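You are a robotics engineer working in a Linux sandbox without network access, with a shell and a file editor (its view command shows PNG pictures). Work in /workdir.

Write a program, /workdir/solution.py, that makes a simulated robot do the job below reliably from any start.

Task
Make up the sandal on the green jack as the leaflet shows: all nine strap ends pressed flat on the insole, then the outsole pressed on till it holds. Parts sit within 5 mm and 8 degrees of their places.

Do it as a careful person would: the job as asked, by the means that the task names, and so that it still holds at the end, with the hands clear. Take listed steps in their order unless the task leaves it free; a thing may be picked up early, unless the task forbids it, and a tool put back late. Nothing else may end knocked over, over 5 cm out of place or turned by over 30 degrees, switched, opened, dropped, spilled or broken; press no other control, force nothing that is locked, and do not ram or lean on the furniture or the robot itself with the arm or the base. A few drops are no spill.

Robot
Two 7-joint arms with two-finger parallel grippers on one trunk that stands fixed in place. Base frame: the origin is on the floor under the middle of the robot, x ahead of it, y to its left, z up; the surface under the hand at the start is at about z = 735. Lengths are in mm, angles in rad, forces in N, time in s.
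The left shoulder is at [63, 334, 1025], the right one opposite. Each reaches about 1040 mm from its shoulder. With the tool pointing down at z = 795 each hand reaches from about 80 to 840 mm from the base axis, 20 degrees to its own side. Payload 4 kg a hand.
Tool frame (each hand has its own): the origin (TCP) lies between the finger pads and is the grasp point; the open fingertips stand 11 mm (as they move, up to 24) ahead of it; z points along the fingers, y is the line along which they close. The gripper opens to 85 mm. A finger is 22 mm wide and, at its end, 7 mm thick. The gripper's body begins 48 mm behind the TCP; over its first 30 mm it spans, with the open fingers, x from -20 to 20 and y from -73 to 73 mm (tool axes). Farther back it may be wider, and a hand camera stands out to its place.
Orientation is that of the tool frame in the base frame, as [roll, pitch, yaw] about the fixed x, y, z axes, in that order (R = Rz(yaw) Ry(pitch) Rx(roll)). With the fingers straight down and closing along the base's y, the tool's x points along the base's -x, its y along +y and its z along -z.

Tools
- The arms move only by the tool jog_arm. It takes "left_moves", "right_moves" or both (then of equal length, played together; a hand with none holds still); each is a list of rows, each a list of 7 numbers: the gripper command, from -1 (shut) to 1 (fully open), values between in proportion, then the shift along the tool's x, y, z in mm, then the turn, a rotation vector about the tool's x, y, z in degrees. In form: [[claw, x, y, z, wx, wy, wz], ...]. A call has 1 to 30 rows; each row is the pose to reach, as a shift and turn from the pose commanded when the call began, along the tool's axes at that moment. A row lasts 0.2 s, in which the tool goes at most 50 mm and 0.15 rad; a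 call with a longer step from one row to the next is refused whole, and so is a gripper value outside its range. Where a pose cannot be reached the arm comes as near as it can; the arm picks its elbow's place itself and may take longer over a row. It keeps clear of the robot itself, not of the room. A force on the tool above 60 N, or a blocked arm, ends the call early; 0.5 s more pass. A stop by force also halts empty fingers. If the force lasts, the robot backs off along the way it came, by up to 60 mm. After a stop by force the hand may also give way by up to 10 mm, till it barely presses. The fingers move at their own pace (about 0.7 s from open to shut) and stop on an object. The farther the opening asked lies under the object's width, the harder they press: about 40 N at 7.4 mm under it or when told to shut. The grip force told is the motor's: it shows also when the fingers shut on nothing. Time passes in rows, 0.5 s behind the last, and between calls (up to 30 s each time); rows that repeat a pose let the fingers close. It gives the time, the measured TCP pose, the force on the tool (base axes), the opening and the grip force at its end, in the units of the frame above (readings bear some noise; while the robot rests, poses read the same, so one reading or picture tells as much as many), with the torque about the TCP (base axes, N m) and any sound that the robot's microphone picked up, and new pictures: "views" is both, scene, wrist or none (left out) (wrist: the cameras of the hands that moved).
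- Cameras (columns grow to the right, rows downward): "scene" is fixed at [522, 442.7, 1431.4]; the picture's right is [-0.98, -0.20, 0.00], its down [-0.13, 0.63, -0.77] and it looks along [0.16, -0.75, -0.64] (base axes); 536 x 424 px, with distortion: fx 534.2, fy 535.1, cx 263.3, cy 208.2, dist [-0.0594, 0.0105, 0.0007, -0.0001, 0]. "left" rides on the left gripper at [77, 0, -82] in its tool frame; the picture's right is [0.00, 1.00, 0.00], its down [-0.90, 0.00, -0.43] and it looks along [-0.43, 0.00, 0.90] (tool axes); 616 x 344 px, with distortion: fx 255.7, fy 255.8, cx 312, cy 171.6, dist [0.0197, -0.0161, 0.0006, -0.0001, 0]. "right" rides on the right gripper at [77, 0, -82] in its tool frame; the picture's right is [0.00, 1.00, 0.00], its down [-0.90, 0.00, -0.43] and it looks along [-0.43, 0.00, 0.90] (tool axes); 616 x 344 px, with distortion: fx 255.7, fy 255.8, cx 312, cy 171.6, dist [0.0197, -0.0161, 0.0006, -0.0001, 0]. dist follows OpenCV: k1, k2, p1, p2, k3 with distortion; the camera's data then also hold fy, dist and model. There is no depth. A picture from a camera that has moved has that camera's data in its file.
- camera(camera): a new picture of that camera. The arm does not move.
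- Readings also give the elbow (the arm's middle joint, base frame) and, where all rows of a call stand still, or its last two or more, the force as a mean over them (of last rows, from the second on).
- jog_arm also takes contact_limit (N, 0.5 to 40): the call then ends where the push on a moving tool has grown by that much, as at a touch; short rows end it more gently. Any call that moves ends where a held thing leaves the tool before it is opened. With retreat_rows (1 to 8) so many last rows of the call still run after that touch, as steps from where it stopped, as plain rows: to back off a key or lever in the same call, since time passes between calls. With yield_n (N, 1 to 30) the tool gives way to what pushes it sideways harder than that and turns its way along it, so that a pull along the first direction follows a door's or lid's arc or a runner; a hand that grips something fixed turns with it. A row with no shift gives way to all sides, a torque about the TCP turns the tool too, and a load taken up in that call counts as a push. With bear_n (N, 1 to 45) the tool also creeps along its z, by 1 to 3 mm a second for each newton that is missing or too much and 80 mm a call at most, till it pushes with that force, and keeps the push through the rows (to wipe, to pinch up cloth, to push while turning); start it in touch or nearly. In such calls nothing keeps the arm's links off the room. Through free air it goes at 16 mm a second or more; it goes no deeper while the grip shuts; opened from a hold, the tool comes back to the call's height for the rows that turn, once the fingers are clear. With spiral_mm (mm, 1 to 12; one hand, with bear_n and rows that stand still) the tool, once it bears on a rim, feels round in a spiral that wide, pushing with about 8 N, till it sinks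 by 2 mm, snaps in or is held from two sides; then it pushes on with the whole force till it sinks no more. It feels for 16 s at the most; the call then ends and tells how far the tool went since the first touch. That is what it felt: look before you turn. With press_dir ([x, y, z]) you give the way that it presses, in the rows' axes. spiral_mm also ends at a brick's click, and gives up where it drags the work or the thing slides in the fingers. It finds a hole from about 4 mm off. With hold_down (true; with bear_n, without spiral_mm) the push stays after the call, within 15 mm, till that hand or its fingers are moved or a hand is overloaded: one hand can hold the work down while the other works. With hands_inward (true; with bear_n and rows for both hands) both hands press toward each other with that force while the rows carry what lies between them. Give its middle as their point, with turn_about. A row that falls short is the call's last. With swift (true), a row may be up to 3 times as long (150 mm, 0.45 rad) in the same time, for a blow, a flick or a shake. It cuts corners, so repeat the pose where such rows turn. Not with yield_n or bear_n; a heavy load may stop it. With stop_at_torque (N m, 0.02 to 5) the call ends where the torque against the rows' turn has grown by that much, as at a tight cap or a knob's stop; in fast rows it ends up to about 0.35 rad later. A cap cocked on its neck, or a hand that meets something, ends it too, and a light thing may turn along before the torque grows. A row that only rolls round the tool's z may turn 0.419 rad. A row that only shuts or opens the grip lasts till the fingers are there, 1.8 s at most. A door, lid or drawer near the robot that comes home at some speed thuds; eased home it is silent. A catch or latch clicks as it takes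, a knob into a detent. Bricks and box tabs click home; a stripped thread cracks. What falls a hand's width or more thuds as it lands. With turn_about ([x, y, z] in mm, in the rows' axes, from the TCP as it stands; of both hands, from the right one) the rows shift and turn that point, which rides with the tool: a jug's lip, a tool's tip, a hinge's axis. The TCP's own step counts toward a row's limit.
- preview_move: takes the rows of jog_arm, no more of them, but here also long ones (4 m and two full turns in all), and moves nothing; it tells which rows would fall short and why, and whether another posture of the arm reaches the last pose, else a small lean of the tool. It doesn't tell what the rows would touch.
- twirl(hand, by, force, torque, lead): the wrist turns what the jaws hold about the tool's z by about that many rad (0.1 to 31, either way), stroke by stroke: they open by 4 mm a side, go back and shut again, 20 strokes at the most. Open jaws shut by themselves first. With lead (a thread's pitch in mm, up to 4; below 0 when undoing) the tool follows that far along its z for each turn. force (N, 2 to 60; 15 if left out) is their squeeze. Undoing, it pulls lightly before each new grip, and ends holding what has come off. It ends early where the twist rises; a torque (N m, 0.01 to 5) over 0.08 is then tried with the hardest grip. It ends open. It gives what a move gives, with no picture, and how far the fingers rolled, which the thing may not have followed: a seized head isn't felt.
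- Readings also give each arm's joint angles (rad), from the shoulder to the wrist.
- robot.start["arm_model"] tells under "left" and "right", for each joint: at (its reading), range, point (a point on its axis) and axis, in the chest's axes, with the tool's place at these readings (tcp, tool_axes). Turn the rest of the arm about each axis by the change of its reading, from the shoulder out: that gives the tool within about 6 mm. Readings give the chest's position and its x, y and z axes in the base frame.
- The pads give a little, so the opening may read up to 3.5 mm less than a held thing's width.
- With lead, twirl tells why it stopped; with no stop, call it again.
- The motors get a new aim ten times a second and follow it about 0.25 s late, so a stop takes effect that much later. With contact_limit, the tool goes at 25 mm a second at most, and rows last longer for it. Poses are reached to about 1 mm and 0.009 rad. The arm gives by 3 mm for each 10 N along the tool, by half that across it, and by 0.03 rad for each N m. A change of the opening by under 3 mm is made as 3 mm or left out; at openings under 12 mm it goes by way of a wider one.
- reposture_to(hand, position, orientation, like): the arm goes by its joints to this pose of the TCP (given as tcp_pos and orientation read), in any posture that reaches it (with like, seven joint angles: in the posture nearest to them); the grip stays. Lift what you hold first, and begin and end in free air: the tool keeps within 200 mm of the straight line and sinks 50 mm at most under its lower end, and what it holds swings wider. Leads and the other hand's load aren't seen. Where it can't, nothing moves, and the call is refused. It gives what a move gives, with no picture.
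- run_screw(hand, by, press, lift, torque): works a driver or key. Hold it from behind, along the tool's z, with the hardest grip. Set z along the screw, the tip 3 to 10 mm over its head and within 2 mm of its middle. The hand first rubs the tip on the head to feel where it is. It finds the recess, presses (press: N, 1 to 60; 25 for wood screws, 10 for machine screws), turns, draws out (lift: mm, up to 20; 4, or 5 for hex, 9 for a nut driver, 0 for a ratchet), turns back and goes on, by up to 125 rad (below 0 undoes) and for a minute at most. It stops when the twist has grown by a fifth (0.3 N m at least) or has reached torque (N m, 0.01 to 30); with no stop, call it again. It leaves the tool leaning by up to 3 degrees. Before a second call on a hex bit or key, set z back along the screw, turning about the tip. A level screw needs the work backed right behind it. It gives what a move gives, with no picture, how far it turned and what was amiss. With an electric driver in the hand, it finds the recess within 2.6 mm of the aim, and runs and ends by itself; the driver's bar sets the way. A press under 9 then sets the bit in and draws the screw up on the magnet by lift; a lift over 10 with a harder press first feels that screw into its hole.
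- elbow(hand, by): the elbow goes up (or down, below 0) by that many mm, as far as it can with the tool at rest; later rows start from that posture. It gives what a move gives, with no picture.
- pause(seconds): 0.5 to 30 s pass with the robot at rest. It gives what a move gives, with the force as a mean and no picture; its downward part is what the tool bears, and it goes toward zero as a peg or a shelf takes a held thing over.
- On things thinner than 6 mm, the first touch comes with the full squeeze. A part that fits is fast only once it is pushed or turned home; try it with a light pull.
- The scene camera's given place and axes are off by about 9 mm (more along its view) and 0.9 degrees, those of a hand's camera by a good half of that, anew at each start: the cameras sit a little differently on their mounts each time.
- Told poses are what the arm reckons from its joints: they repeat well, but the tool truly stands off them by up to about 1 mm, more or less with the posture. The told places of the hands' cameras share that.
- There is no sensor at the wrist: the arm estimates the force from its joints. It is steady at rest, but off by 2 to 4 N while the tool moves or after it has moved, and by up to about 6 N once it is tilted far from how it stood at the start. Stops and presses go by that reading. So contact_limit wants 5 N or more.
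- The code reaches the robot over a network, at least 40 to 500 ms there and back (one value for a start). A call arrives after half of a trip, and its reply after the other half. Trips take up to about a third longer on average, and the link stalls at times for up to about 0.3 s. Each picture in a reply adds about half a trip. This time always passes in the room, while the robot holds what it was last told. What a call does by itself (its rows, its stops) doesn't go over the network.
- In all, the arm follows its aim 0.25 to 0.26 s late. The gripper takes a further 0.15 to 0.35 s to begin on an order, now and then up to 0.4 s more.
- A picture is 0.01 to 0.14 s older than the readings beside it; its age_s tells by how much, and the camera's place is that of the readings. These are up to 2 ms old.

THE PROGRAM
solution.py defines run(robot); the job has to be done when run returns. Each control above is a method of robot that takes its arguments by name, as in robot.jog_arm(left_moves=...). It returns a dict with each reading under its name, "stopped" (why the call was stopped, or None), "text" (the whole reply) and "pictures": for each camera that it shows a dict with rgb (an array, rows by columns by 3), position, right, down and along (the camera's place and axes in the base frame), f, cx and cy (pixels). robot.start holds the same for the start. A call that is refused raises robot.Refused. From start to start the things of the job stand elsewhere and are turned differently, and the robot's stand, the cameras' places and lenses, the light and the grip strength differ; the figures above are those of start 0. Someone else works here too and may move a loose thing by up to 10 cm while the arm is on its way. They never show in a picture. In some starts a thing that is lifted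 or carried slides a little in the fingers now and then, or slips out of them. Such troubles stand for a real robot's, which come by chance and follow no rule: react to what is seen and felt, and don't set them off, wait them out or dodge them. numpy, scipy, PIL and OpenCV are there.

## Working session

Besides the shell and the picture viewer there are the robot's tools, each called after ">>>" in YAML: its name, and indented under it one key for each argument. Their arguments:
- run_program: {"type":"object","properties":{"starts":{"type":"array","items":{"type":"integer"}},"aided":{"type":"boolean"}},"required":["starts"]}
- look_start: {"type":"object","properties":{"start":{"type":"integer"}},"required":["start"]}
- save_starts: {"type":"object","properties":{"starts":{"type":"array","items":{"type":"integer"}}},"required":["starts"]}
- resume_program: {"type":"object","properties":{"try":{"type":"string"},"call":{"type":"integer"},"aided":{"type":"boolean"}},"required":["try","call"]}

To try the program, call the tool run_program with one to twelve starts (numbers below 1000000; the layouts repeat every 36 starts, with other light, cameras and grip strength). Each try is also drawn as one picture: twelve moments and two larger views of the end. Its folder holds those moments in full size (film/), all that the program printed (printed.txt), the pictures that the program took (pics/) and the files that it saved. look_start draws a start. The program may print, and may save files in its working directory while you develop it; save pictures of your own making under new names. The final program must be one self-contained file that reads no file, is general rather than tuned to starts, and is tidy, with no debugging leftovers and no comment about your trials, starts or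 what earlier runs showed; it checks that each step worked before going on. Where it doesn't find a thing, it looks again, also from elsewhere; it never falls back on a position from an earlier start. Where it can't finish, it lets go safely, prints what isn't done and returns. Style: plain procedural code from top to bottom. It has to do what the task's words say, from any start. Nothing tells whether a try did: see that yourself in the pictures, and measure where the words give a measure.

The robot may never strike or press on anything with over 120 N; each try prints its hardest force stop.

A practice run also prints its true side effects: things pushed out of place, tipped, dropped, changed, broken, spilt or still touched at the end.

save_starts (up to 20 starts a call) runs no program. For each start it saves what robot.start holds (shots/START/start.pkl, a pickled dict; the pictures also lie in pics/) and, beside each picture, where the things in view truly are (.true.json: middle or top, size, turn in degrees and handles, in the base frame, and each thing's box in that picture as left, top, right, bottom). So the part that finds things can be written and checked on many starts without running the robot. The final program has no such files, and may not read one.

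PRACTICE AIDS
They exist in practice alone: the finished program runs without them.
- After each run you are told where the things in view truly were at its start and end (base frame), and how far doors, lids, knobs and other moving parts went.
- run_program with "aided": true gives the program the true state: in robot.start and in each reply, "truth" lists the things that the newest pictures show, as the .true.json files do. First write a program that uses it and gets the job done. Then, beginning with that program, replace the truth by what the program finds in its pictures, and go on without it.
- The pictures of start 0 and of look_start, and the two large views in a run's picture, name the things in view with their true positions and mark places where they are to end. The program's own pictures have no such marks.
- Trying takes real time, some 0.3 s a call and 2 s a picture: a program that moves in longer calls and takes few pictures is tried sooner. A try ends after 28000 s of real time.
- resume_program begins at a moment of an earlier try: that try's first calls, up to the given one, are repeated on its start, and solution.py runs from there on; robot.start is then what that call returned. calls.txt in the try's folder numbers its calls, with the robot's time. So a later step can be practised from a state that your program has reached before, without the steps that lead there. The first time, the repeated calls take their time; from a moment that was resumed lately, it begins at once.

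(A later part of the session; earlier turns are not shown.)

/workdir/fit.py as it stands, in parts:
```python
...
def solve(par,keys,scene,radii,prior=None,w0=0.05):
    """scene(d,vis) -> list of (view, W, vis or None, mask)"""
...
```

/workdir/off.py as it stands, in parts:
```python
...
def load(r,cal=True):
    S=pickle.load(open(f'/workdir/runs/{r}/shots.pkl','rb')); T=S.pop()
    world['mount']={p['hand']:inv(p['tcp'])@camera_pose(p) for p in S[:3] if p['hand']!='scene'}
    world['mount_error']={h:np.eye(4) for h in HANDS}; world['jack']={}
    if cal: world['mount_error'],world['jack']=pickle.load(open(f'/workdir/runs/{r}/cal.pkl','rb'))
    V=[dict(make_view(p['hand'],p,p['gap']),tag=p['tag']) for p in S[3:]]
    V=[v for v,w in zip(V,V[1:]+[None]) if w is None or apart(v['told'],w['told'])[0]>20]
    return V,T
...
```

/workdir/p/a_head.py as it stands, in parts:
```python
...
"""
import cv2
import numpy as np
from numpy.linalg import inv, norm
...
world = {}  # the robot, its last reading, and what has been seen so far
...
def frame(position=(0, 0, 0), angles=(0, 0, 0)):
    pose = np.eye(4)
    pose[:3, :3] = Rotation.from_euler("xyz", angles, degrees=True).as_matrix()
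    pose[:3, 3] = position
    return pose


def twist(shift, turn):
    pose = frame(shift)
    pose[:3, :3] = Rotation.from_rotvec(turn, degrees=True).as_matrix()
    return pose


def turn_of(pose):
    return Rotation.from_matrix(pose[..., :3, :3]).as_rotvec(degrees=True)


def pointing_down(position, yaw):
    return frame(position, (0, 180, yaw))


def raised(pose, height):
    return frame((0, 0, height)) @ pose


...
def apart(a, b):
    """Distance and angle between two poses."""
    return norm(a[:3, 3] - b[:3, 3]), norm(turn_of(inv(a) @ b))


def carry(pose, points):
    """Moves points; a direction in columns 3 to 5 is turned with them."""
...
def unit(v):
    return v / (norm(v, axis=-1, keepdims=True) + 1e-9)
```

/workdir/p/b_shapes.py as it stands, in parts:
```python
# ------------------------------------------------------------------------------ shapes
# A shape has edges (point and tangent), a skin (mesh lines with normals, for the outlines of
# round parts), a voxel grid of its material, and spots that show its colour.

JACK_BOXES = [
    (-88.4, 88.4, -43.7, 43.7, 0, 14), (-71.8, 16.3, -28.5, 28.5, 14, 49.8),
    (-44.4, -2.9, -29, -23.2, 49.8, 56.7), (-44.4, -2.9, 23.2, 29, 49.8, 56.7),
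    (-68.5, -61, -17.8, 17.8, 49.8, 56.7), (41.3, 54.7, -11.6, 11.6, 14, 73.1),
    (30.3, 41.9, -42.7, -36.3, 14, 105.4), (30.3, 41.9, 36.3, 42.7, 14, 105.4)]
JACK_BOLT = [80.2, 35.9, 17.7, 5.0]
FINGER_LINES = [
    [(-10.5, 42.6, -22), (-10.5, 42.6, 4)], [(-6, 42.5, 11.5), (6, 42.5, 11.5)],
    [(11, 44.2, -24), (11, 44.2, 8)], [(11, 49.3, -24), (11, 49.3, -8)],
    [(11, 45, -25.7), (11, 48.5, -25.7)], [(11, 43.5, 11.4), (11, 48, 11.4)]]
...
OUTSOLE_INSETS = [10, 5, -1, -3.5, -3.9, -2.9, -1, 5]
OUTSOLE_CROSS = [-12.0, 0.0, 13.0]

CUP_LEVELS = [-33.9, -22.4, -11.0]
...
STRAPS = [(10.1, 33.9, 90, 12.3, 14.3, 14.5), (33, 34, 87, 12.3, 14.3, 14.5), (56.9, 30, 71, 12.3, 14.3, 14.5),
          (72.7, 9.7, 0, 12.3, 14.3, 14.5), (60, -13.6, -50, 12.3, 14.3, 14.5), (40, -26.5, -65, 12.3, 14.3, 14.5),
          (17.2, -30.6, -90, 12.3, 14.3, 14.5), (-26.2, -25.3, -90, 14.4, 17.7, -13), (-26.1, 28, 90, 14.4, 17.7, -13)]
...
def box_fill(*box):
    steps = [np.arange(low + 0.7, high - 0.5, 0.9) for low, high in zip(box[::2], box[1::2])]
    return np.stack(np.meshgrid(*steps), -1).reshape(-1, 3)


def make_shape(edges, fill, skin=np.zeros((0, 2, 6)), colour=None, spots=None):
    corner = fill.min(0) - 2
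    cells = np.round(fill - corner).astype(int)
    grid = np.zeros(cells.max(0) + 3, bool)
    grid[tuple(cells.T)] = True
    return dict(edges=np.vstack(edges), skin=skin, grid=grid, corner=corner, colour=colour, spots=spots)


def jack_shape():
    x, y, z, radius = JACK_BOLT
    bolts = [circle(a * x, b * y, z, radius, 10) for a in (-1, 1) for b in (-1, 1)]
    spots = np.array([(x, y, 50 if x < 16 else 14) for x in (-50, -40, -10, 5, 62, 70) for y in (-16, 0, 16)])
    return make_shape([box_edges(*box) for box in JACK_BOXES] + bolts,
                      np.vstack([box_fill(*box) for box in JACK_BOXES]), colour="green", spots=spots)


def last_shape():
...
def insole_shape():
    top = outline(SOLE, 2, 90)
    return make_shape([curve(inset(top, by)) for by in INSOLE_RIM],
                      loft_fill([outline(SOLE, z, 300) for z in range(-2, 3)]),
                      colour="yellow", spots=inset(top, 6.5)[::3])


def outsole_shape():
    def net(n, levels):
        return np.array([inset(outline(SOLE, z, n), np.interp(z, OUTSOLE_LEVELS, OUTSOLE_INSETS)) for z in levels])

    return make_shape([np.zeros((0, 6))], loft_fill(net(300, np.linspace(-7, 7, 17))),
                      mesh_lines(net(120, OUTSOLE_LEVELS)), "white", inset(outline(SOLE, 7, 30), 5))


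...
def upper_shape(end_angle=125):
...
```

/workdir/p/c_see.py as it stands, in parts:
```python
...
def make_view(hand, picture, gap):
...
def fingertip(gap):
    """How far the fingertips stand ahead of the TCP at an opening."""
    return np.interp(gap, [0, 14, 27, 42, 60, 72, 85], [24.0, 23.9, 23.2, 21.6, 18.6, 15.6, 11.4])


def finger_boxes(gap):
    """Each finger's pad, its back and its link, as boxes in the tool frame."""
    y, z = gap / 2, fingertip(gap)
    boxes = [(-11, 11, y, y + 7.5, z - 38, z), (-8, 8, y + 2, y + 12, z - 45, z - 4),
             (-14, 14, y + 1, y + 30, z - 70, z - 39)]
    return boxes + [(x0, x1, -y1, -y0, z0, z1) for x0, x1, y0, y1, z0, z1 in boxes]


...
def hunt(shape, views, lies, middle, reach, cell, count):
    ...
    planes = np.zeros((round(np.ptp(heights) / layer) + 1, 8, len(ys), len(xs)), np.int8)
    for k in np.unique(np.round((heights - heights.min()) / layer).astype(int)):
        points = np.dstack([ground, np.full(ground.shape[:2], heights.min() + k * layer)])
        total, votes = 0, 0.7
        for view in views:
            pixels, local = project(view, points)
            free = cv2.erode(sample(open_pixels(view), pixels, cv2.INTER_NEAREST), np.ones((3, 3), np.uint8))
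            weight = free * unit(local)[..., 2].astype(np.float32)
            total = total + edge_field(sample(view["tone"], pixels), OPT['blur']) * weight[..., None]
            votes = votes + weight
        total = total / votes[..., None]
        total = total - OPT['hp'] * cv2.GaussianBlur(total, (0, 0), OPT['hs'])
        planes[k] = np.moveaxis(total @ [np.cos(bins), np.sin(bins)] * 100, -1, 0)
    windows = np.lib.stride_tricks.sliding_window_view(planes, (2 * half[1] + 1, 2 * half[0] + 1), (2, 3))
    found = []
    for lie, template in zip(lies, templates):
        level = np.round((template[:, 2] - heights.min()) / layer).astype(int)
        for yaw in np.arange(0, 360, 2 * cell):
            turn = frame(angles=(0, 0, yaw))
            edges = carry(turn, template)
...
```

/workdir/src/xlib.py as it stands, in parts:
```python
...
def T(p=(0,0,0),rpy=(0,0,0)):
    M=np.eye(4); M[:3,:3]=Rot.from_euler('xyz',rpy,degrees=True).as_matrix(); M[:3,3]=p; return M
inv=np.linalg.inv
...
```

View /workdir/v/a.png

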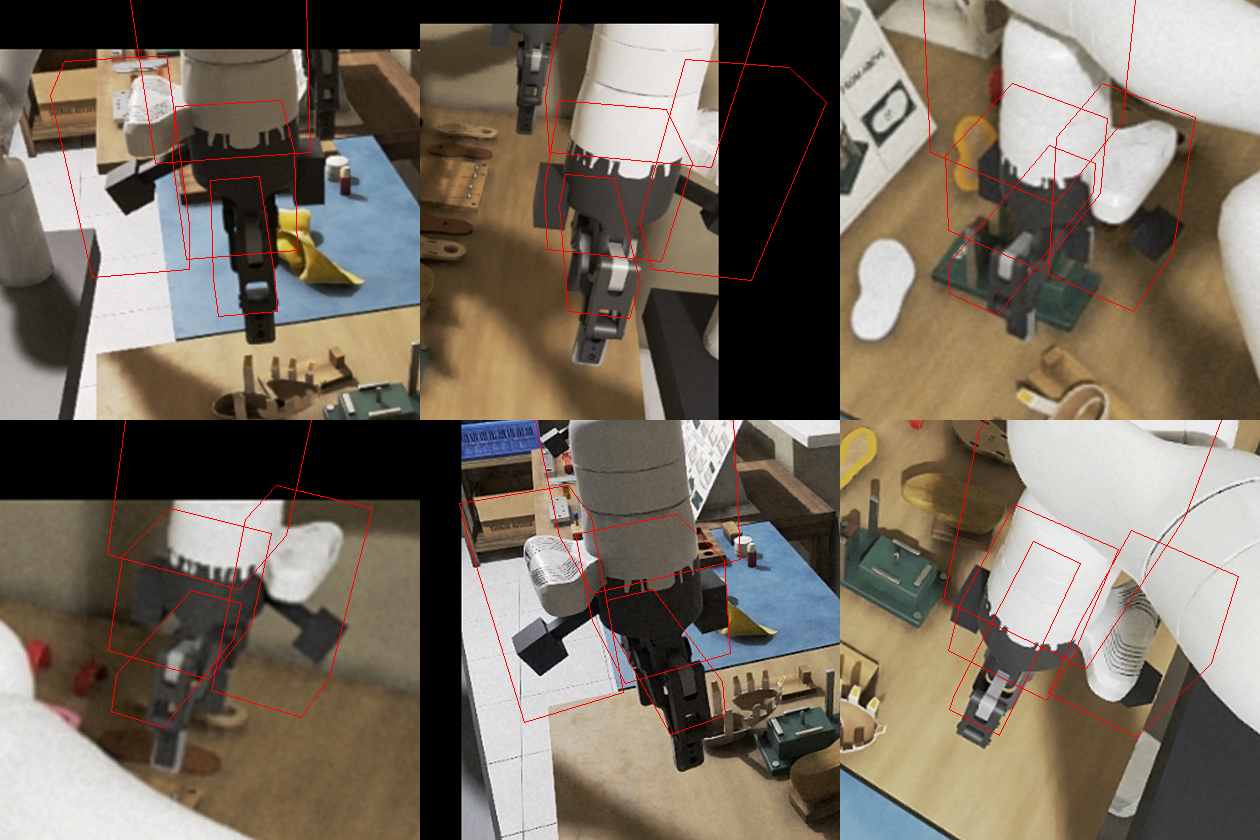

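```bash
cd /workdir; python - <<'E'
s=open('p/c_see.py').read()
s=s.replace("OPT['blur']","0.5").replace("total = total - OPT['hp'] * cv2.GaussianBlur(total, (0, 0), OPT['hs'])","total = total - cv2.GaussianBlur(total, (0, 0), 2)")
open('p/c_see.py','w').write(s)
s=open('p/b_shapes.py').read()
s=s.replace("OUTSOLE_CROSS = [-12.0, 0.0, 13.0]\n","")
s=s.replace('''    corner = fill.min(0) - 2
    cells = np.round(fill - corner).astype(int)
    grid = np.zeros(cells.max(0) + 3, bool)
    grid[tuple(cells.T)] = True
    return dict(edges=np.vstack(edges), skin=skin, grid=grid, corner=corner, colour=colour, spots=spots)
''','''    corner = fill.min(0) - ROOM
    cells = np.round(fill - corner).astype(int)
    grid = np.zeros(cells.max(0) + ROOM + 1, bool)
    grid[tuple(cells.T)] = True
    distance = distance_transform_edt(~grid).astype(np.float32)
    hull = np.argwhere(distance == 1) + corner
    return dict(edges=np.vstack(edges), skin=skin, grid=grid, corner=corner, distance=distance,
                hull=hull[::1 + len(hull) // 700], colour=colour, spots=spots)
''')
s=s.replace('''# A shape has edges (point and tangent), a skin (mesh lines with normals, for the outlines of
# round parts), a voxel grid of its material, and spots that show its colour.
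''','''# A shape has edges (point and tangent), a skin (mesh lines with normals, for the outlines of
# round parts), a voxel grid of its material with the distances to it, some points of its
# hull, and spots that show its colour.

ROOM = 15  # distances are told up to this
''')
s=s.replace('''JACK_BOLT = [80.2, 35.9, 17.7, 5.0]
''','''JACK_BOLT = [80.2, 35.9, 17.7, 5.0]
HAND_BOXES = [(-20, 20, -73, 73, -78, -48), (-55, 40, -45, 45, -150, -78), (40, 102, -16, 16, -112, -74),
              (40, 82, -48, 48, -180, -145), (-44, 44, -44, 44, -309, -150)]
''')
s=s.replace('''def make_shape(''','''def box_hull(box, spacing):
    steps = [np.linspace(low, high, 2 + int((high - low) / spacing)) for low, high in zip(box[::2], box[1::2])]
    points = np.stack(np.meshgrid(*steps), -1).reshape(-1, 3)
    return points[((points == box[::2]) | (points == box[1::2])).any(1)]


def make_shape(''')
open('p/b_shapes.py','w').write(s)
E
cat > p/d_move.py <<'E'
# ------------------------------------------------------------------------------ moving

WRIST, ARM_REACH = 309.0, 715.0  # from the wrist to the TCP, and from the shoulder to the wrist
CLEAR = TABLE + 150  # all that moves above this height passes over the work
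PARKED = {"left": pointing_down((380, 400, 1030), 180), "right": pointing_down((380, -400, 1030), 180)}


def tool(hand):
    return frame(world["reading"][hand + "_tcp_pos"], np.degrees(world["reading"][hand + "_orientation"]))


def gap_of(hand):
    return world["reading"][hand + "_finger_gap"]


def shoulder(hand):
    return np.add(world["arm"][hand]["point"][1], world["chest"])


def arm_chain(hand, angles):
    """For each set of joint angles the tool's pose, and a point and the direction of each axis."""
    model = world["arm"][hand]
    turn, shift, points, axes = np.tile(np.eye(3), (len(angles), 1, 1)), world["chest"], [], []
    for point, axis, change in zip(model["point"], unit(np.array(model["axis"])), (angles - model["at"]).T):
        points.append(turn @ point + shift)
        axes.append(turn @ axis)
        turn = turn @ Rotation.from_rotvec(np.outer(change, axis)).as_matrix()
        shift = points[-1] - turn @ point
    poses = np.tile(np.eye(4), (len(angles), 1, 1))
    poses[:, :3, 3] = turn @ model["tcp"] + shift
    poses[:, :3, :3] = turn @ Rotation.from_matrix(np.transpose(model["tool_axes"])).as_matrix()
    return poses, np.stack(points, 1), np.stack(axes, 1)


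def wrist_offset(hand, poses):
    return poses[..., :3, 3] - WRIST * poses[..., :3, 2] - shoulder(hand)


def solve_arm(hand, poses):
    """Joint angles for each pose, with the elbow up, and by how much they miss it."""
    poses, model = np.reshape(poses, (-1, 4, 4)), world["arm"][hand]
    low, high = np.array(model["range"])[:6].T
    wrist = wrist_offset(hand, poses)
    angles = np.tile([0, 0.6, 0, 1.4, 0, 1.0, 0], (len(poses), 1))
    angles[:, 0] = np.arctan2(wrist[:, 1], wrist[:, 0]) * model["axis"][0][2]
    reached, _, axes = arm_chain(hand, angles)
    roll = Rotation.from_matrix((inv(reached) @ poses)[:, :3, :3]).as_quat()
    angles[:, 6] = 2 * np.arctan2(roll[:, 2], roll[:, 3]) * np.sign((axes[:, 6] * reached[:, :3, 2]).sum(1))
    for damping, easing in [(400, 0.15)] * 35 + [(25, 0)] * 15:
        reached, points, axes = arm_chain(hand, angles)
        miss = np.c_[poses[:, :3, 3] - reached[:, :3, 3], 300 * np.radians(turn_of(poses @ inv(reached)))]
        columns = np.concatenate([np.cross(axes, reached[:, None, :3, 3] - points), 300 * axes], 2)
        jacobian = columns.transpose(0, 2, 1)
        ease = -easing * (angles * [0, 0, 1, 0, 0.3, 0, 0])[..., None]
        step = ease + columns @ np.linalg.solve(jacobian @ columns + damping * np.eye(6), miss[..., None] - jacobian @ ease)
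        angles += step[..., 0] * np.minimum(1, 0.3 / (abs(step).max(1) + 1e-9))
        angles[:, :6] = np.clip(angles[:, :6], low + [0.1, 0.1, 0.1, 0.2, 0.1, 0.1], high - 0.1)
    angles[:, 6] = (angles[:, 6] + np.pi) % (2 * np.pi) - np.pi
    return angles, norm(miss, axis=1)


def strain(hand, poses):
    """How awkward each pose is for the arm: 0 at ease, infinite out of reach."""
    poses = np.array(poses)
    stretch = norm(wrist_offset(hand, poses), axis=-1)
    near, cost = stretch < ARM_REACH + 12, np.full(stretch.shape, np.inf)
    if near.any():
        angles, miss = solve_arm(hand, poses[near])
        over = np.c_[(stretch[near] - ARM_REACH + 15) / 15, (abs(angles[:, 5:]) - (1.75, 2.4)) / 0.15]
        cost[near] = np.where(miss < 1, np.square(np.maximum(over, 0)).sum(1), np.inf)
    return cost


def hand_hull(gap):
    return np.vstack([box_hull(box, 6) for box in finger_boxes(gap)] + [box_hull(box, 12) for box in HAND_BOXES])


def burden(hand):
    """Points of the hand and of what it holds, in the tool frame."""
    hull = hand_hull(gap_of(hand))
    if hand not in world["held"]:
        return hull
    name, hold = world["held"][hand]
    return np.vstack([hull, carry(hold, world["shapes"][name]["hull"])])


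def aloft(hand, pose, hull):
    """The pose raised till the hull is clear of the work, and drawn in till the arm reaches it."""
    pose = raised(pose, max(0, CLEAR - carry(pose, hull)[:, 2].min()))
    wrist = wrist_offset(hand, pose)
    excess = norm(wrist[:2]) - np.sqrt(max(ARM_REACH ** 2 - wrist[2] ** 2, 0))
    return frame((*(-unit(wrist[:2]) * max(0, excess)), 0)) @ pose


def between(a, b, step):
    turn = turn_of(inv(a) @ b)
    n = int(max(norm(b[:3, 3] - a[:3, 3]) / step, norm(turn) / 7.5)) + 1
    return [frame((b[:3, 3] - a[:3, 3]) * k / n) @ a @ twist((0, 0, 0), turn * k / n) for k in range(1, n + 1)]


def move(hand, *way, step=40, gap=None, hold=0, **options):
    """Goes straight through the poses, at most step mm a row, and stays for hold rows.
    Tells whether it got through without a stop."""
    if gap is not None:
        world["grip"][hand] = float(np.clip(gap / 42.5 - 1, -1, 1))
    origin = tool(hand)
    way = [origin, *(way or [origin])]
    path = [pose for a, b in zip(way, way[1:]) for pose in between(a, b, step)] + [way[-1]] * hold
    for first in range(0, len(path), 30):
        steps = inv(origin) @ np.array(path[first:first + 30])
        rows = np.c_[np.full(len(steps), world["grip"][hand]), steps[:, :3, 3], turn_of(steps)]
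        world["reading"] = world["robot"].jog_arm(**{hand + "_moves": rows.tolist()}, **options)
        if world["reading"]["stopped"]:
            return False
        origin = origin @ steps[-1]
    return True


def settle(hand, goal, **options):
    """Takes out what is left between the tool and the goal. Tells whether it is there."""
    for _ in range(3):
        distance, angle = apart(tool(hand), goal)
        if distance < 0.6 and angle < 0.4 or distance > 40 or not move(hand, goal, step=10, hold=1, **options):
            break
    distance, angle = apart(tool(hand), goal)
    return distance < 2.5 and angle < 2


def travel(hand, goal, gap=None):
    """Goes up, across above the work and down to the goal, turning as the joints would.
    Tells whether it got through without a stop."""
    hull, here = burden(hand), tool(hand)
    first, last = aloft(hand, here, hull), aloft(hand, goal, hull)
    begin, end = np.array(world["reading"][hand + "_joint angles"]), solve_arm(hand, goal)[0][0]
    shares = np.linspace(0, 1, 2 + int(max(abs(end - begin).max() / 0.3, apart(first, last)[0] / 110)))[1:-1, None]
    way = arm_chain(hand, begin + shares * (end - begin))[0] if len(shares) else np.zeros((0, 4, 4))
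    way[:, :3, 3] = first[:3, 3] + shares * (last[:3, 3] - first[:3, 3])
    if apart(here, first)[0] > 2 and not move(hand, first):
        return False
    down = [goal] if apart(last, goal)[0] > 0.1 else []
    return move(hand, *[aloft(hand, pose, hull) for pose in way], last, *down, gap=gap, hold=2)


def park(hand):
    if apart(tool(hand), PARKED[hand])[0] > 30 and not travel(hand, PARKED[hand]):
        raise RuntimeError(f"the {hand} arm was stopped on its way aside")


def other(hand):
    return HANDS[hand == "left"]


def leaning(hand, pose, point, angle):
    """The pose leant about a point toward the hand's shoulder."""
    axis = unit(np.cross((0, 0, 1), shoulder(hand) - point))
    return twist(point, axis * angle) @ frame(-np.array(point)) @ pose


def snap(hand):
    """A view from the hand's camera, taken at rest."""
    for _ in range(4):
        view = make_view(hand, world["robot"].camera(camera=hand)["pictures"][hand], gap_of(hand))
        if apart(view["tool"], tool(hand))[0] < 0.4:
            break
        world["reading"] = world["robot"].pause(seconds=0.5)
    return view


def look(hand, target, distance, angles=(0, 0, 0)):
    """A view of the target with the open hand: from above, or swung round it by the angles."""
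    aim = frame(target, angles) @ frame((0, 0, distance), (0, -8, 180)) @ frame(angles=(180, 0, 90))
    hull = hand_hull(85)
    poses = [leaning(hand, aim @ inv(world["mount"][hand]), target, angle) for angle in range(0, 46, 5)]
    poses = [aloft(hand, pose, hull) for pose in poses]
    if not travel(hand, poses[(strain(hand, poses) + np.arange(len(poses))).argmin()], gap=85):
        raise RuntimeError(f"the {hand} arm was stopped on its way to look")
    return snap(hand)


E
cat > p/e_plan.py <<'E'
# ---------------------------------------------------------------------------- planning

ORDER = ("upper", "last", "insole", "outsole")
SEATS = {"upper": frame((6.9, -2.0, 84.4)), "last": frame((5.8, 0, 81.5)),
         "insole": frame((5.8, 0, 115.2)), "outsole": frame((5.8, 0, 125.5))}  # on the jack
# Width between the pads, opening on the way in, and opening to let go.
JAWS = {"upper": (14.2, 25, 25), "last": (45.9, 64, 56), "insole": (43.5, 60, 54), "outsole": (39, 72, 72)}


def side_grasp(x, y, z, width, roll, pitch, flip):
    """A grasp across a part's width, with the lowest corners of the pads at z."""
    pose = frame(angles=(roll, 0, 0)) @ frame(angles=(0, pitch, 0)) @ pointing_down((0, 0, 0), 180 + flip)
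    pad = carry(pose, box_fill(-11, 11, -0.7, 0.7, fingertip(width) - 12, fingertip(width) + 0.7))
    low = pad[pad[:, 2] < pad[:, 2].min() + 6]
    return frame((x - low[:, 0].mean(), y - low[:, 1].mean(), z - low[:, 2].min())) @ pose


def grasps(name):
    """Ways to hold a part, as a cost and the tool's pose in the part's frame."""
    if name == "upper":  # by the two edges of a heel strap
        return [(abs(tilt - 30) / 20 + flip / 120,
                 frame((*strap[:2], 18), (-tilt * side, 0, 0)) @ pointing_down((0, 0, 17), 90 * side + flip))
                for strap, side in ((STRAPS[7], -1), (STRAPS[8], 1)) for tilt in range(0, 81, 10) for flip in (0, 180)]
    ways = []
    for roll in (0,) if name == "last" else (0, -3, 3, -6, 6, -9, 9, -12, 12):
        for pitch in range(-50, 41, 10):
            x, y, z = {"last": (-48, -1.5, 13 - 0.08 * abs(pitch)),
                       "insole": (-48, -1.5, -3.2 - 0.38 * abs(roll) - 0.06 * abs(pitch)),
                       "outsole": (-22, -1.5, -5.5 + 0.35 * abs(roll))}[name]
            ways += [((roll / 4) ** 2 + ((pitch + 10) / 25) ** 2 + flip / 120,
                      side_grasp(x, y, z, JAWS[name][0], roll, pitch, flip)) for flip in (0, 180)]
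    return ways


def drawn_off(pose, distance):
    """The tool's pose drawn off what is between its jaws, as nearly upward as the jaws allow."""
    return frame(distance * unit((0, 0, 1) - pose[2, 1] * pose[:3, 1])) @ pose


def clearance(points, things):
    least = ROOM
    for shape, pose in things:
        cells = (carry(inv(pose), points) + 0.5 - shape["corner"]).astype(int)
        least = min(least, shape["distance"].ravel()[np.ravel_multi_index(cells.T, shape["grid"].shape, mode="clip")].min())
    return least


def things_but(*names):
    """The jack and the parts that have been seen, as (shape, pose)."""
    return [(world["shapes"][name], pose) for name, pose in world["poses"].items() if name not in names]


def risk(name, pose, seat, grasp):
    """How near the hand comes to other things as it takes a part and as it leaves it on its seat."""
    cost = 0
    for place, opening in zip((pose, seat), JAWS[name][1:]):
        hull = hand_hull(opening)
        points = np.vstack([carry(drawn_off(place @ grasp, back), hull) for back in (0, 12, 25, 45)])
        room = clearance(points, things_but(name))
        if room < 1.5 or points[:, 2].min() < TABLE + 0.5:
            return np.inf
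        # Behind the parts there may be a leaflet on its stand.
        beyond = (points[:, 0] - 0.35 * (points[:, 2] - TABLE)).max() - max(830, place[0, 3] + 45)
        cost += (max(0, 7 - room) / 2.5) ** 2 + max(0, beyond / 8) ** 2
    return cost


def choose_grasp(name, pose, hands=HANDS):
    """The hand and the grasp that bring a part from where it is to its seat with most ease."""
    costs, ways = map(np.array, zip(*grasps(name)))
    seat, options = world["poses"]["jack"] @ SEATS[name], []
    for hand in hands:
        stations = [(grasp, drawn_off(grasp, 45), raised(grasp, 30), laid, raised(laid, 60))
                    for grasp, laid in zip(pose @ ways, seat @ ways)]
        options += [(cost, hand, k) for k, cost in enumerate(costs + strain(hand, stations).max(1))]
    best = (np.inf, None, None)
    for cost, hand, k in sorted(options):
        if cost >= best[0]:
            break
        cost += risk(name, pose, seat, ways[k])
        if cost < best[0]:
            best = (cost, hand, ways[k])
    return best[1:]


E
cat > plantest.py <<'E'
import glob,pickle,time,sys
for f in sorted(glob.glob('/workdir/p/[a-e]_*.py')): exec(compile(open(f).read(),f,'exec'))
np.set_printoptions(precision=1,suppress=True,linewidth=170)
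import truth as TR
def six(M): return np.r_[M[:3,3],Rotation.from_matrix(M[:3,:3]).as_euler('xyz',degrees=True)]
t=time.time(); world['shapes']=dict(jack=jack_shape(),upper=upper_shape(),last=last_shape(),insole=insole_shape(),outsole=outsole_shape()); print('shapes',time.time()-t)
NAMES=dict(upper='moulded upper',last='drilled last',insole='cemented insole',outsole='filled outsole')
def true_pose(T,n):
    t=T[NAMES[n]]; M=frame(t['centre'],(0,0,t['yaw']))
    if n=='upper' and t['tilt']:
        A=[(0,0,0)];B=[t['centre']]
        for o,s in zip(TR.ORD,STRAPS):
            if o+' strap end' in T: A.append((s[0],s[1],34.5)); B.append(T[o+' strap end']['pivot'])
        if len(A)<3: return None
        A,B=np.array(A),np.array(B); M[:3,:3]=Rotation.align_vectors(B-B.mean(0),A-A.mean(0))[0].as_matrix(); M[:3,3]=B.mean(0)-M[:3,:3]@A.mean(0)
    return M
if __name__=='__main__':
    st=pickle.load(open('shots/0/start.pkl','rb')); world['arm']=st['arm_model']; world['chest']=np.array(st['chest position'])
    JK=pickle.load(open('jack.pkl','rb')); print(type(JK)); print(JK if not isinstance(JK,dict) else list(JK.items())[:3])
    print([k for k in st])
E
export OMP_NUM_THREADS=1 OPENBLAS_NUM_THREADS=1; python plantest.py; grep -n "jack" shots/0/pics/000_scene.true.json | head; python -c "
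import json; d=json.load(open('shots/0/pics/000_scene.true.json')); print([ (k, v if k!='things' else len(v)) for k,v in d.items()])"
```

```text
shapes 1.242091417312622
<class 'dict'>
[('pose', array([611.2, -92.6,   5.1])), ('z', array([735.])), ('left', array([ 1. , -0.8, -6.6, -0.7, -0.2,  0.3]))]
['stopped', 'text', 'time', 'left_tcp_pos', 'left_orientation', 'left_force', 'left_wrist_torque', 'left_finger_gap', 'left_grasp_force', 'left_joint angles', 'left_elbow', 'right_tcp_pos', 'right_orientation', 'right_force', 'right_wrist_torque', 'right_finger_gap', 'right_grasp_force', 'right_joint angles', 'right_elbow', 'chest position', 'chest axes', 'pictures', 'arm_model']
[('time_s', 0.0), ('things', 16)]
```

```bash
cd /workdir; export OMP_NUM_THREADS=1 OPENBLAS_NUM_THREADS=1; python - <<'E'
s=open('plantest.py').read()
s=s[:s.index("    JK=")]+'''    for r in ['019_start0','019_start5']+['020_start%d'%s for s in (1,4,9,16,20,23,31,32,34,10)]:
        T=pickle.load(open(f'runs/{r}/shots.pkl','rb'))[-1]; J=pickle.load(open(f'runs/{r}/cal.pkl','rb'))[1]['right']
        world['poses']=dict(jack=J,**{n:true_pose(T,n) for n in ORDER}); print(r,six(J)[[0,1,5]])
        for n in ORDER:
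            t=time.time(); P=world['poses'][n]; h,G=choose_grasp(n,P); t=time.time()-t
            if h is None: print('  ',n,six(P),'NONE')
            else:
                S=J@SEATS[n]; print('  ',n,six(P),h,'z',np.degrees(np.arcsin(-G[:2,2])),'cam',G[:2,0],'strain',strain(h,[P@G,S@G]),'risk %.1f t %.1f'%(risk(n,P,S,G),t))
            world['poses'][n]=J@SEATS[n]
'''
open('plantest.py','w').write(s)
E
python plantest.py
```

```text
shapes 1.1488609313964844
019_start0 [ 653.1 -212.6   -6. ]
   upper [ 567.  -36.  769.    0.    0. -157.] right z [ -0. -30.] cam [-0.   0.9] strain [0. 0.] risk 0.0 t 0.1
   last [ 536. -341.  786.    0.    0.  -38.] right z [ 0. -0.] cam [ 1. -0.] strain [0. 0.] risk 1.2 t 0.1
   insole [ 759. -328.  749.    0.    0. -123.] right z [10.  3.] cam [ 1. -0.] strain [0.2 0. ] risk 0.9 t 0.4
   outsole [ 824. -131.  742.    0.    0.  102.] NONE
019_start5 [ 607.6 -204.5   -3.3]
   upper [533.   35.7 765.  -68.2   3.2  11.4] right z [ -0. -40.] cam [-0.   0.8] strain [0. 0.] risk 0.0 t 0.1
   last [ 526. -292.  786.    0.    0.    1.] right z [ 0. -0.] cam [ 1. -0.] strain [0. 0.] risk 1.2 t 0.2
   insole [ 681. -358.  749.    0.    0.  -67.] right z [ 0. -0.] cam [ 1. -0.] strain [0. 0.] risk 0.6 t 0.5
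   outsole [ 770. -103.  742.    0.    0.  -86.] right z [ 10.  -11.8] cam [1. 0.] strain [0. 0.] risk 3.6 t 0.5
020_start1 [ 619.8 -122.8    2.3]
   upper [ 734.1 -161.9  770.8  -24.3   29.3 -117. ] right z [ -0. -30.] cam [-0.   0.9] strain [0. 0.] risk 0.0 t 0.1
   last [ 507. -213.  786.    0.    0.   27.] right z [ 0. -0.] cam [ 1. -0.] strain [0. 0.] risk 1.2 t 0.2
   insole [ 793. -228.  749.    0.    0.  -89.] right z [ 0. -6.] cam [ 1. -0.] strain [0.8 0. ] risk 0.6 t 0.3
   outsole [782.  -6. 742.   0.   0. -88.] right z [ 10.  -11.8] cam [1. 0.] strain [1.2 0. ] risk 3.6 t 0.5
020_start4 [ 664.2 -122.9    1.4]
   upper [540.1 -59.2 769.6  22.3  27.5  27.3] left z [-0. 30.] cam [-0.  -0.9] strain [0. 0.] risk 0.0 t 0.1
   last [ 577. -268.  786.    0.    0.   33.] right z [ 0. -0.] cam [ 1. -0.] strain [0. 0.] risk 1.2 t 0.1
   insole [ 753. -289.  749.    0.    0.  -68.] right z [ 0. -0.] cam [ 1. -0.] strain [0. 0.] risk 0.6 t 0.3
   outsole [821. -36. 742.   0.   0. 105.] NONE
020_start9 [ 616.5 -214.6   10.2]
   upper [ 516.2 -135.5  765.9   54.9   20.1 -121.7] left z [-0. 30.] cam [-0.  -0.9] strain [0. 0.] risk 0.0 t 0.1
   last [ 534. -333.  786.    0.    0.  -25.] right z [ 0. -0.] cam [ 1. -0.] strain [0. 0.] risk 1.2 t 0.1
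   insole [ 782. -316.  749.    0.    0.  -89.] right z [ 0. -3.] cam [ 1. -0.] strain [0.1 0. ] risk 0.6 t 0.3
   outsole [ 745. -134.  742.    0.    0.  -73.] NONE
020_start16 [612.  -64.2   7.1]
   upper [ 490.2  148.3  762.7   66.2    8.7 -129.2] right z [-0. 30.] cam [-0.  -0.9] strain [0. 0.] risk 0.0 t 0.1
   last [ 529. -234.  786.    0.    0.   31.] right z [ 0. -0.] cam [ 1. -0.] strain [0. 0.] risk 1.2 t 0.1
   insole [ 770. -109.  749.    0.    0.  -71.] right z [20.  -5.6] cam [0.9 0. ] strain [0.9 0. ] risk 3.2 t 0.5
   outsole [774.  69. 742.   0.   0. -80.] NONE
020_start20 [ 635.7 -306.3   -8.6]
   upper [ 542. -225.  769.    0.    0.   -5.] right z [ -0. -30.] cam [-0.   0.9] strain [0. 0.] risk 0.0 t 0.1
   last [ 605. -413.  786.    0.    0.    0.] right z [ 0. -0.] cam [ 1. -0.] strain [0. 0.] risk 1.2 t 0.1
   insole [ 794. -368.  749.    0.    0. -100.] right z [20.  -2.8] cam [0.9 0. ] strain [0.5 0. ] risk 6.8 t 0.3
   outsole [ 688. -447.  742.    0.    0.   78.] right z [ 10.  -11.8] cam [1. 0.] strain [0.2 0. ] risk 3.6 t 0.8
020_start23 [ 658.2 -147.6    9. ]
   upper [533.4  24.  765.   63.5  13.7 143.5] left z [-0. 30.] cam [-0.  -0.9] strain [0. 0.] risk 0.0 t 0.1
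   last [ 666. -249.  786.    0.    0.   43.] right z [ 0. -0.] cam [ 1. -0.] strain [0. 0.] risk 1.2 t 0.1
   insole [ 816. -235.  749.    0.    0.  -88.] right z [10.  -8.9] cam [1. 0.] strain [0.4 0. ] risk 1.7 t 0.3
   outsole [749.  11. 742.   0.   0. -81.] right z [ 10.  -11.8] cam [1. 0.] strain [0. 0.] risk 3.6 t 0.5
020_start31 [ 625.9 -205.8   -3.8]
   upper [471. -41. 781.   0.   0.  20.] left z [-0. 30.] cam [-0.  -0.9] strain [0. 0.] risk 0.0 t 0.2
   last [ 619. -328.  786.    0.    0.  -27.] left z [-50.  -0.] cam [ 0.6 -0. ] strain [0. 0.] risk 2.6 t 0.2
   insole [ 747. -349.  749.    0.    0.  -91.] right z [ 0. -0.] cam [ 1. -0.] strain [0. 0.] risk 0.6 t 0.4
   outsole [ 788. -130.  742.    0.    0.  104.] NONE
020_start32 [748.   54.7  30.5]
   upper [646.  91. 769.   0.   0.  -2.] left z [-0. 30.] cam [-0.  -0.9] strain [0. 0.] risk 0.0 t 0.1
   last [760. -78. 786.   0.   0.   7.] right z [-10.  -0.] cam [ 1. -0.] strain [0.  0.1] risk 1.4 t 0.1
   insole [921. -35. 749.   0.   0. -67.] NONE
   outsole [804. 253. 742.   0.   0. -58.] NONE
020_start34 [ 659.2 -239.3   -8.8]
   upper [ 648. -132.  781.    0.    0.  -35.] right z [ -0. -30.] cam [-0.   0.9] strain [0. 0.] risk 0.0 t 0.1
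   last [ 658. -426.  786.    0.    0.  -21.] right z [ 0. -0.] cam [ 1. -0.] strain [0. 0.] risk 1.2 t 0.1
   insole [ 804. -341.  749.    0.    0.  -95.] right z [10.  -5.9] cam [1. 0.] strain [0.3 0. ] risk 2.8 t 0.3
   outsole [ 830. -133.  742.    0.    0.  -85.] right z [ 10.  -11.8] cam [1. 0.] strain [2.1 0. ] risk 3.6 t 0.2
020_start10 [ 622.7 -157.8    3.9]
   upper [ 437.5  -58.6  768.7   26.    31.2 -135.5] right z [-0. 30.] cam [-0.  -0.9] strain [0. 0.] risk 0.0 t 0.2
   last [ 599. -289.  786.    0.    0.   29.] right z [ 0. -0.] cam [ 1. -0.] strain [0. 0.] risk 1.2 t 0.1
   insole [ 790. -203.  749.    0.    0.  -94.] right z [20.  -2.8] cam [0.9 0. ] strain [0.5 0. ] risk 2.7 t 0.3
   outsole [696.  -8. 742.   0.   0. 101.] NONE
```

```bash
cd /workdir; export OMP_NUM_THREADS=1 OPENBLAS_NUM_THREADS=1; python - <<'E'
s=open('plantest.py').read()
s=s.replace("            t=time.time(); P=","            world['shapes']['upper']=UP[n=='outsole']\n            t=time.time(); P=").replace("if __name__=='__main__':","UP=[upper_shape(),upper_shape(0)]\nif __name__=='__main__':")
open('plantest.py','w').write(s)
E
python plantest.py | grep -E "outsole|NONE"
```

```text
   outsole [ 824. -131.  742.    0.    0.  102.] right z [ 0. 12.] cam [ 1. -0.] strain [2.3 0. ] risk 0.0 t 0.2
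   outsole [ 770. -103.  742.    0.    0.  -86.] left z [-40.   -2.3] cam [ 0.8 -0. ] strain [0.4 0. ] risk 0.0 t 0.3
   outsole [782.  -6. 742.   0.   0. -88.] left z [-40.   -2.3] cam [ 0.8 -0. ] strain [0.1 0. ] risk 0.0 t 0.3
   outsole [821. -36. 742.   0.   0. 105.] NONE
   outsole [ 745. -134.  742.    0.    0.  -73.] right z [-10.  -3.] cam [ 1. -0.] strain [0. 0.] risk 0.0 t 0.2
   outsole [774.  69. 742.   0.   0. -80.] left z [-20.  -0.] cam [ 0.9 -0. ] strain [0. 0.] risk 0.0 t 0.2
   outsole [ 688. -447.  742.    0.    0.   78.] right z [-10.  -0.] cam [ 1. -0.] strain [0. 0.] risk 0.0 t 0.2
   outsole [749.  11. 742.   0.   0. -81.] left z [-30.  -0.] cam [ 0.9 -0. ] strain [0. 0.] risk 0.0 t 0.2
   outsole [ 788. -130.  742.    0.    0.  104.] right z [0. 9.] cam [ 1. -0.] strain [0.1 0. ] risk 0.0 t 0.2
   insole [921. -35. 749.   0.   0. -67.] NONE
   outsole [804. 253. 742.   0.   0. -58.] left z [-20.  -0.] cam [ 0.9 -0. ] strain [0. 0.] risk 0.0 t 0.2
   outsole [ 830. -133.  742.    0.    0.  -85.] right z [ 10.  -11.8] cam [1. 0.] strain [2.1 0. ] risk 0.0 t 0.1
   outsole [696.  -8. 742.   0.   0. 101.] right z [-10.  -0.] cam [ 1. -0.] strain [0. 0.] risk 0.0 t 0.2
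```

```bash
cd /workdir; df -h . | tail -1; python - <<'E'
s=open('p/e_plan.py').read()
a=s.index('def side_grasp'); b=s.index('def drawn_off')
s=s[:a]+'''def side_grasp(x, y, z, width, angles, flip):
    """A grasp across a part's width; the pads' lowest corners stand beside x, y, at z on average."""
    roll, pitch, yaw = angles
    pose = frame(angles=(roll, 0, yaw)) @ frame(angles=(0, pitch, 0)) @ pointing_down((0, 0, 0), 180 + flip)
    pad = carry(pose, box_fill(-11, 11, -0.7, 0.7, fingertip(width) - 12, fingertip(width) + 0.7))
    low = pad[pad[:, 2] < pad[:, 2].min() + 6]
    return frame((x - low[:, 0].mean(), y - low[:, 1].mean(), z - low[:, 2].min())) @ pose


def grasps(name):
    """Ways to hold a part, as a cost and the tool's pose in the part's frame."""
    if name == "upper":  # by the two edges of a heel strap
        return [(abs(tilt - 30) / 20 + flip / 120,
                 frame((*strap[:2], 18), (-tilt * side, 0, 0)) @ pointing_down((0, 0, 17), 90 * side + flip))
                for strap, side in ((STRAPS[7], -1), (STRAPS[8], 1)) for tilt in range(0, 81, 10) for flip in (0, 180)]
    rolls, yaws = ([0], [0]) if name == "last" else (range(-12, 13, 3), range(-24, 25, 8))
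    ways = []
    for roll, pitch, yaw, flip in product(rolls, range(-50, 41, 10), yaws, (0, 180)):
        x, z = {"last": (-48, 13 - 0.08 * abs(pitch)),
                "insole": (-48, -3.2 - 0.38 * abs(roll) - 0.04 * abs(pitch)),
                "outsole": (-22, -5.5 + 0.35 * abs(roll))}[name]
        ways.append(((roll / 4) ** 2 + ((pitch + 10) / 25) ** 2 + (yaw / 7) ** 2 + flip / 120,
                     side_grasp(x, -1.5, z, JAWS[name][0], (roll, pitch, yaw), flip)))
    return ways


'''+s[b:]
s=s.replace("room = clearance(points, things_but(name))","room = min(clearance(points, things_but(name)), 2 + clearance(points, [(world[\"shapes\"][name], place)]))")
s=s.replace("if room < 1.5 or","if room < 2.5 or").replace('"outsole": (39, 72, 72)','"outsole": (39, 74, 74)')
open('p/e_plan.py','w').write(s)
s=open('p/a_head.py').read()
s=s.replace("import cv2\n","from itertools import product\n\nimport cv2\n")
open('p/a_head.py','w').write(s)
s=open('plantest.py').read()
s=s.replace("'cam',G[:2,0]","'y',np.degrees(np.arcsin(G[0,1])).round()")
open('plantest.py','w').write(s)
E
export OMP_NUM_THREADS=1 OPENBLAS_NUM_THREADS=1; python plantest.py | grep -E "sole|NONE"
```

```text
/dev/vda        252G  2.2G   79G   3% /
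   insole [ 759. -328.  749.    0.    0. -123.] right z [10.  3.] y -0.0 strain [0.2 0. ] risk 0.9 t 1.2
   outsole [ 824. -131.  742.    0.    0.  102.] right z [-8.2 13.1] y -8.0 strain [1.2 0. ] risk 0.0 t 0.8
   insole [ 681. -358.  749.    0.    0.  -67.] right z [ 0. -0.] y -0.0 strain [0. 0.] risk 0.6 t 1.7
   outsole [ 770. -103.  742.    0.    0.  -86.] left z [-40.   -2.3] y -0.0 strain [0.4 0. ] risk 0.0 t 1.4
   insole [ 793. -228.  749.    0.    0.  -89.] right z [ 0. -6.] y -0.0 strain [0.8 0. ] risk 0.6 t 1.7
   outsole [782.  -6. 742.   0.   0. -88.] left z [-40.   -2.3] y -0.0 strain [0.1 0. ] risk 0.0 t 1.1
   insole [ 753. -289.  749.    0.    0.  -68.] right z [ 0. -0.] y -0.0 strain [0. 0.] risk 0.6 t 1.5
   outsole [821. -36. 742.   0.   0. 105.] right z [-14.6  15.9] y -24.0 strain [2.6 0. ] risk 2.7 t 1.0
   insole [ 782. -316.  749.    0.    0.  -89.] right z [ 0. -3.] y -0.0 strain [0.1 0. ] risk 0.6 t 1.2
   outsole [ 745. -134.  742.    0.    0.  -73.] right z [-10.  -3.] y -0.0 strain [0. 0.] risk 0.0 t 1.3
   insole [ 770. -109.  749.    0.    0.  -71.] right z [20.  -5.6] y -0.0 strain [0.9 0. ] risk 3.2 t 1.7
   outsole [774.  69. 742.   0.   0. -80.] left z [-20.  -0.] y -0.0 strain [0. 0.] risk 0.0 t 1.2
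   insole [ 794. -368.  749.    0.    0. -100.] NONE
   outsole [ 688. -447.  742.    0.    0.   78.] right z [-10.  -0.] y -0.0 strain [0. 0.] risk 0.0 t 1.3
   insole [ 816. -235.  749.    0.    0.  -88.] right z [10.  -8.9] y -0.0 strain [0.4 0. ] risk 1.7 t 1.0
   outsole [749.  11. 742.   0.   0. -81.] left z [-30.  -0.] y -0.0 strain [0. 0.] risk 0.0 t 1.1
   insole [ 747. -349.  749.    0.    0.  -91.] right z [ 0. -0.] y -0.0 strain [0. 0.] risk 0.6 t 1.4
   outsole [ 788. -130.  742.    0.    0.  104.] right z [0. 9.] y -0.0 strain [0.1 0. ] risk 0.1 t 1.2
   insole [921. -35. 749.   0.   0. -67.] NONE
   outsole [804. 253. 742.   0.   0. -58.] left z [-20.  -0.] y -0.0 strain [0. 0.] risk 0.0 t 1.2
   insole [ 804. -341.  749.    0.    0.  -95.] right z [10.  -5.9] y -0.0 strain [0.3 0. ] risk 2.8 t 1.0
   outsole [ 830. -133.  742.    0.    0.  -85.] left z [-48.5 -10. ] y 8.0 strain [2. 0.] risk 0.0 t 0.8
   insole [ 790. -203.  749.    0.    0.  -94.] right z [20.  -2.8] y -0.0 strain [0.5 0. ] risk 2.7 t 1.1
   outsole [696.  -8. 742.   0.   0. 101.] right z [-10.  -0.] y -0.0 strain [0. 0.] risk 0.0 t 1.4
```

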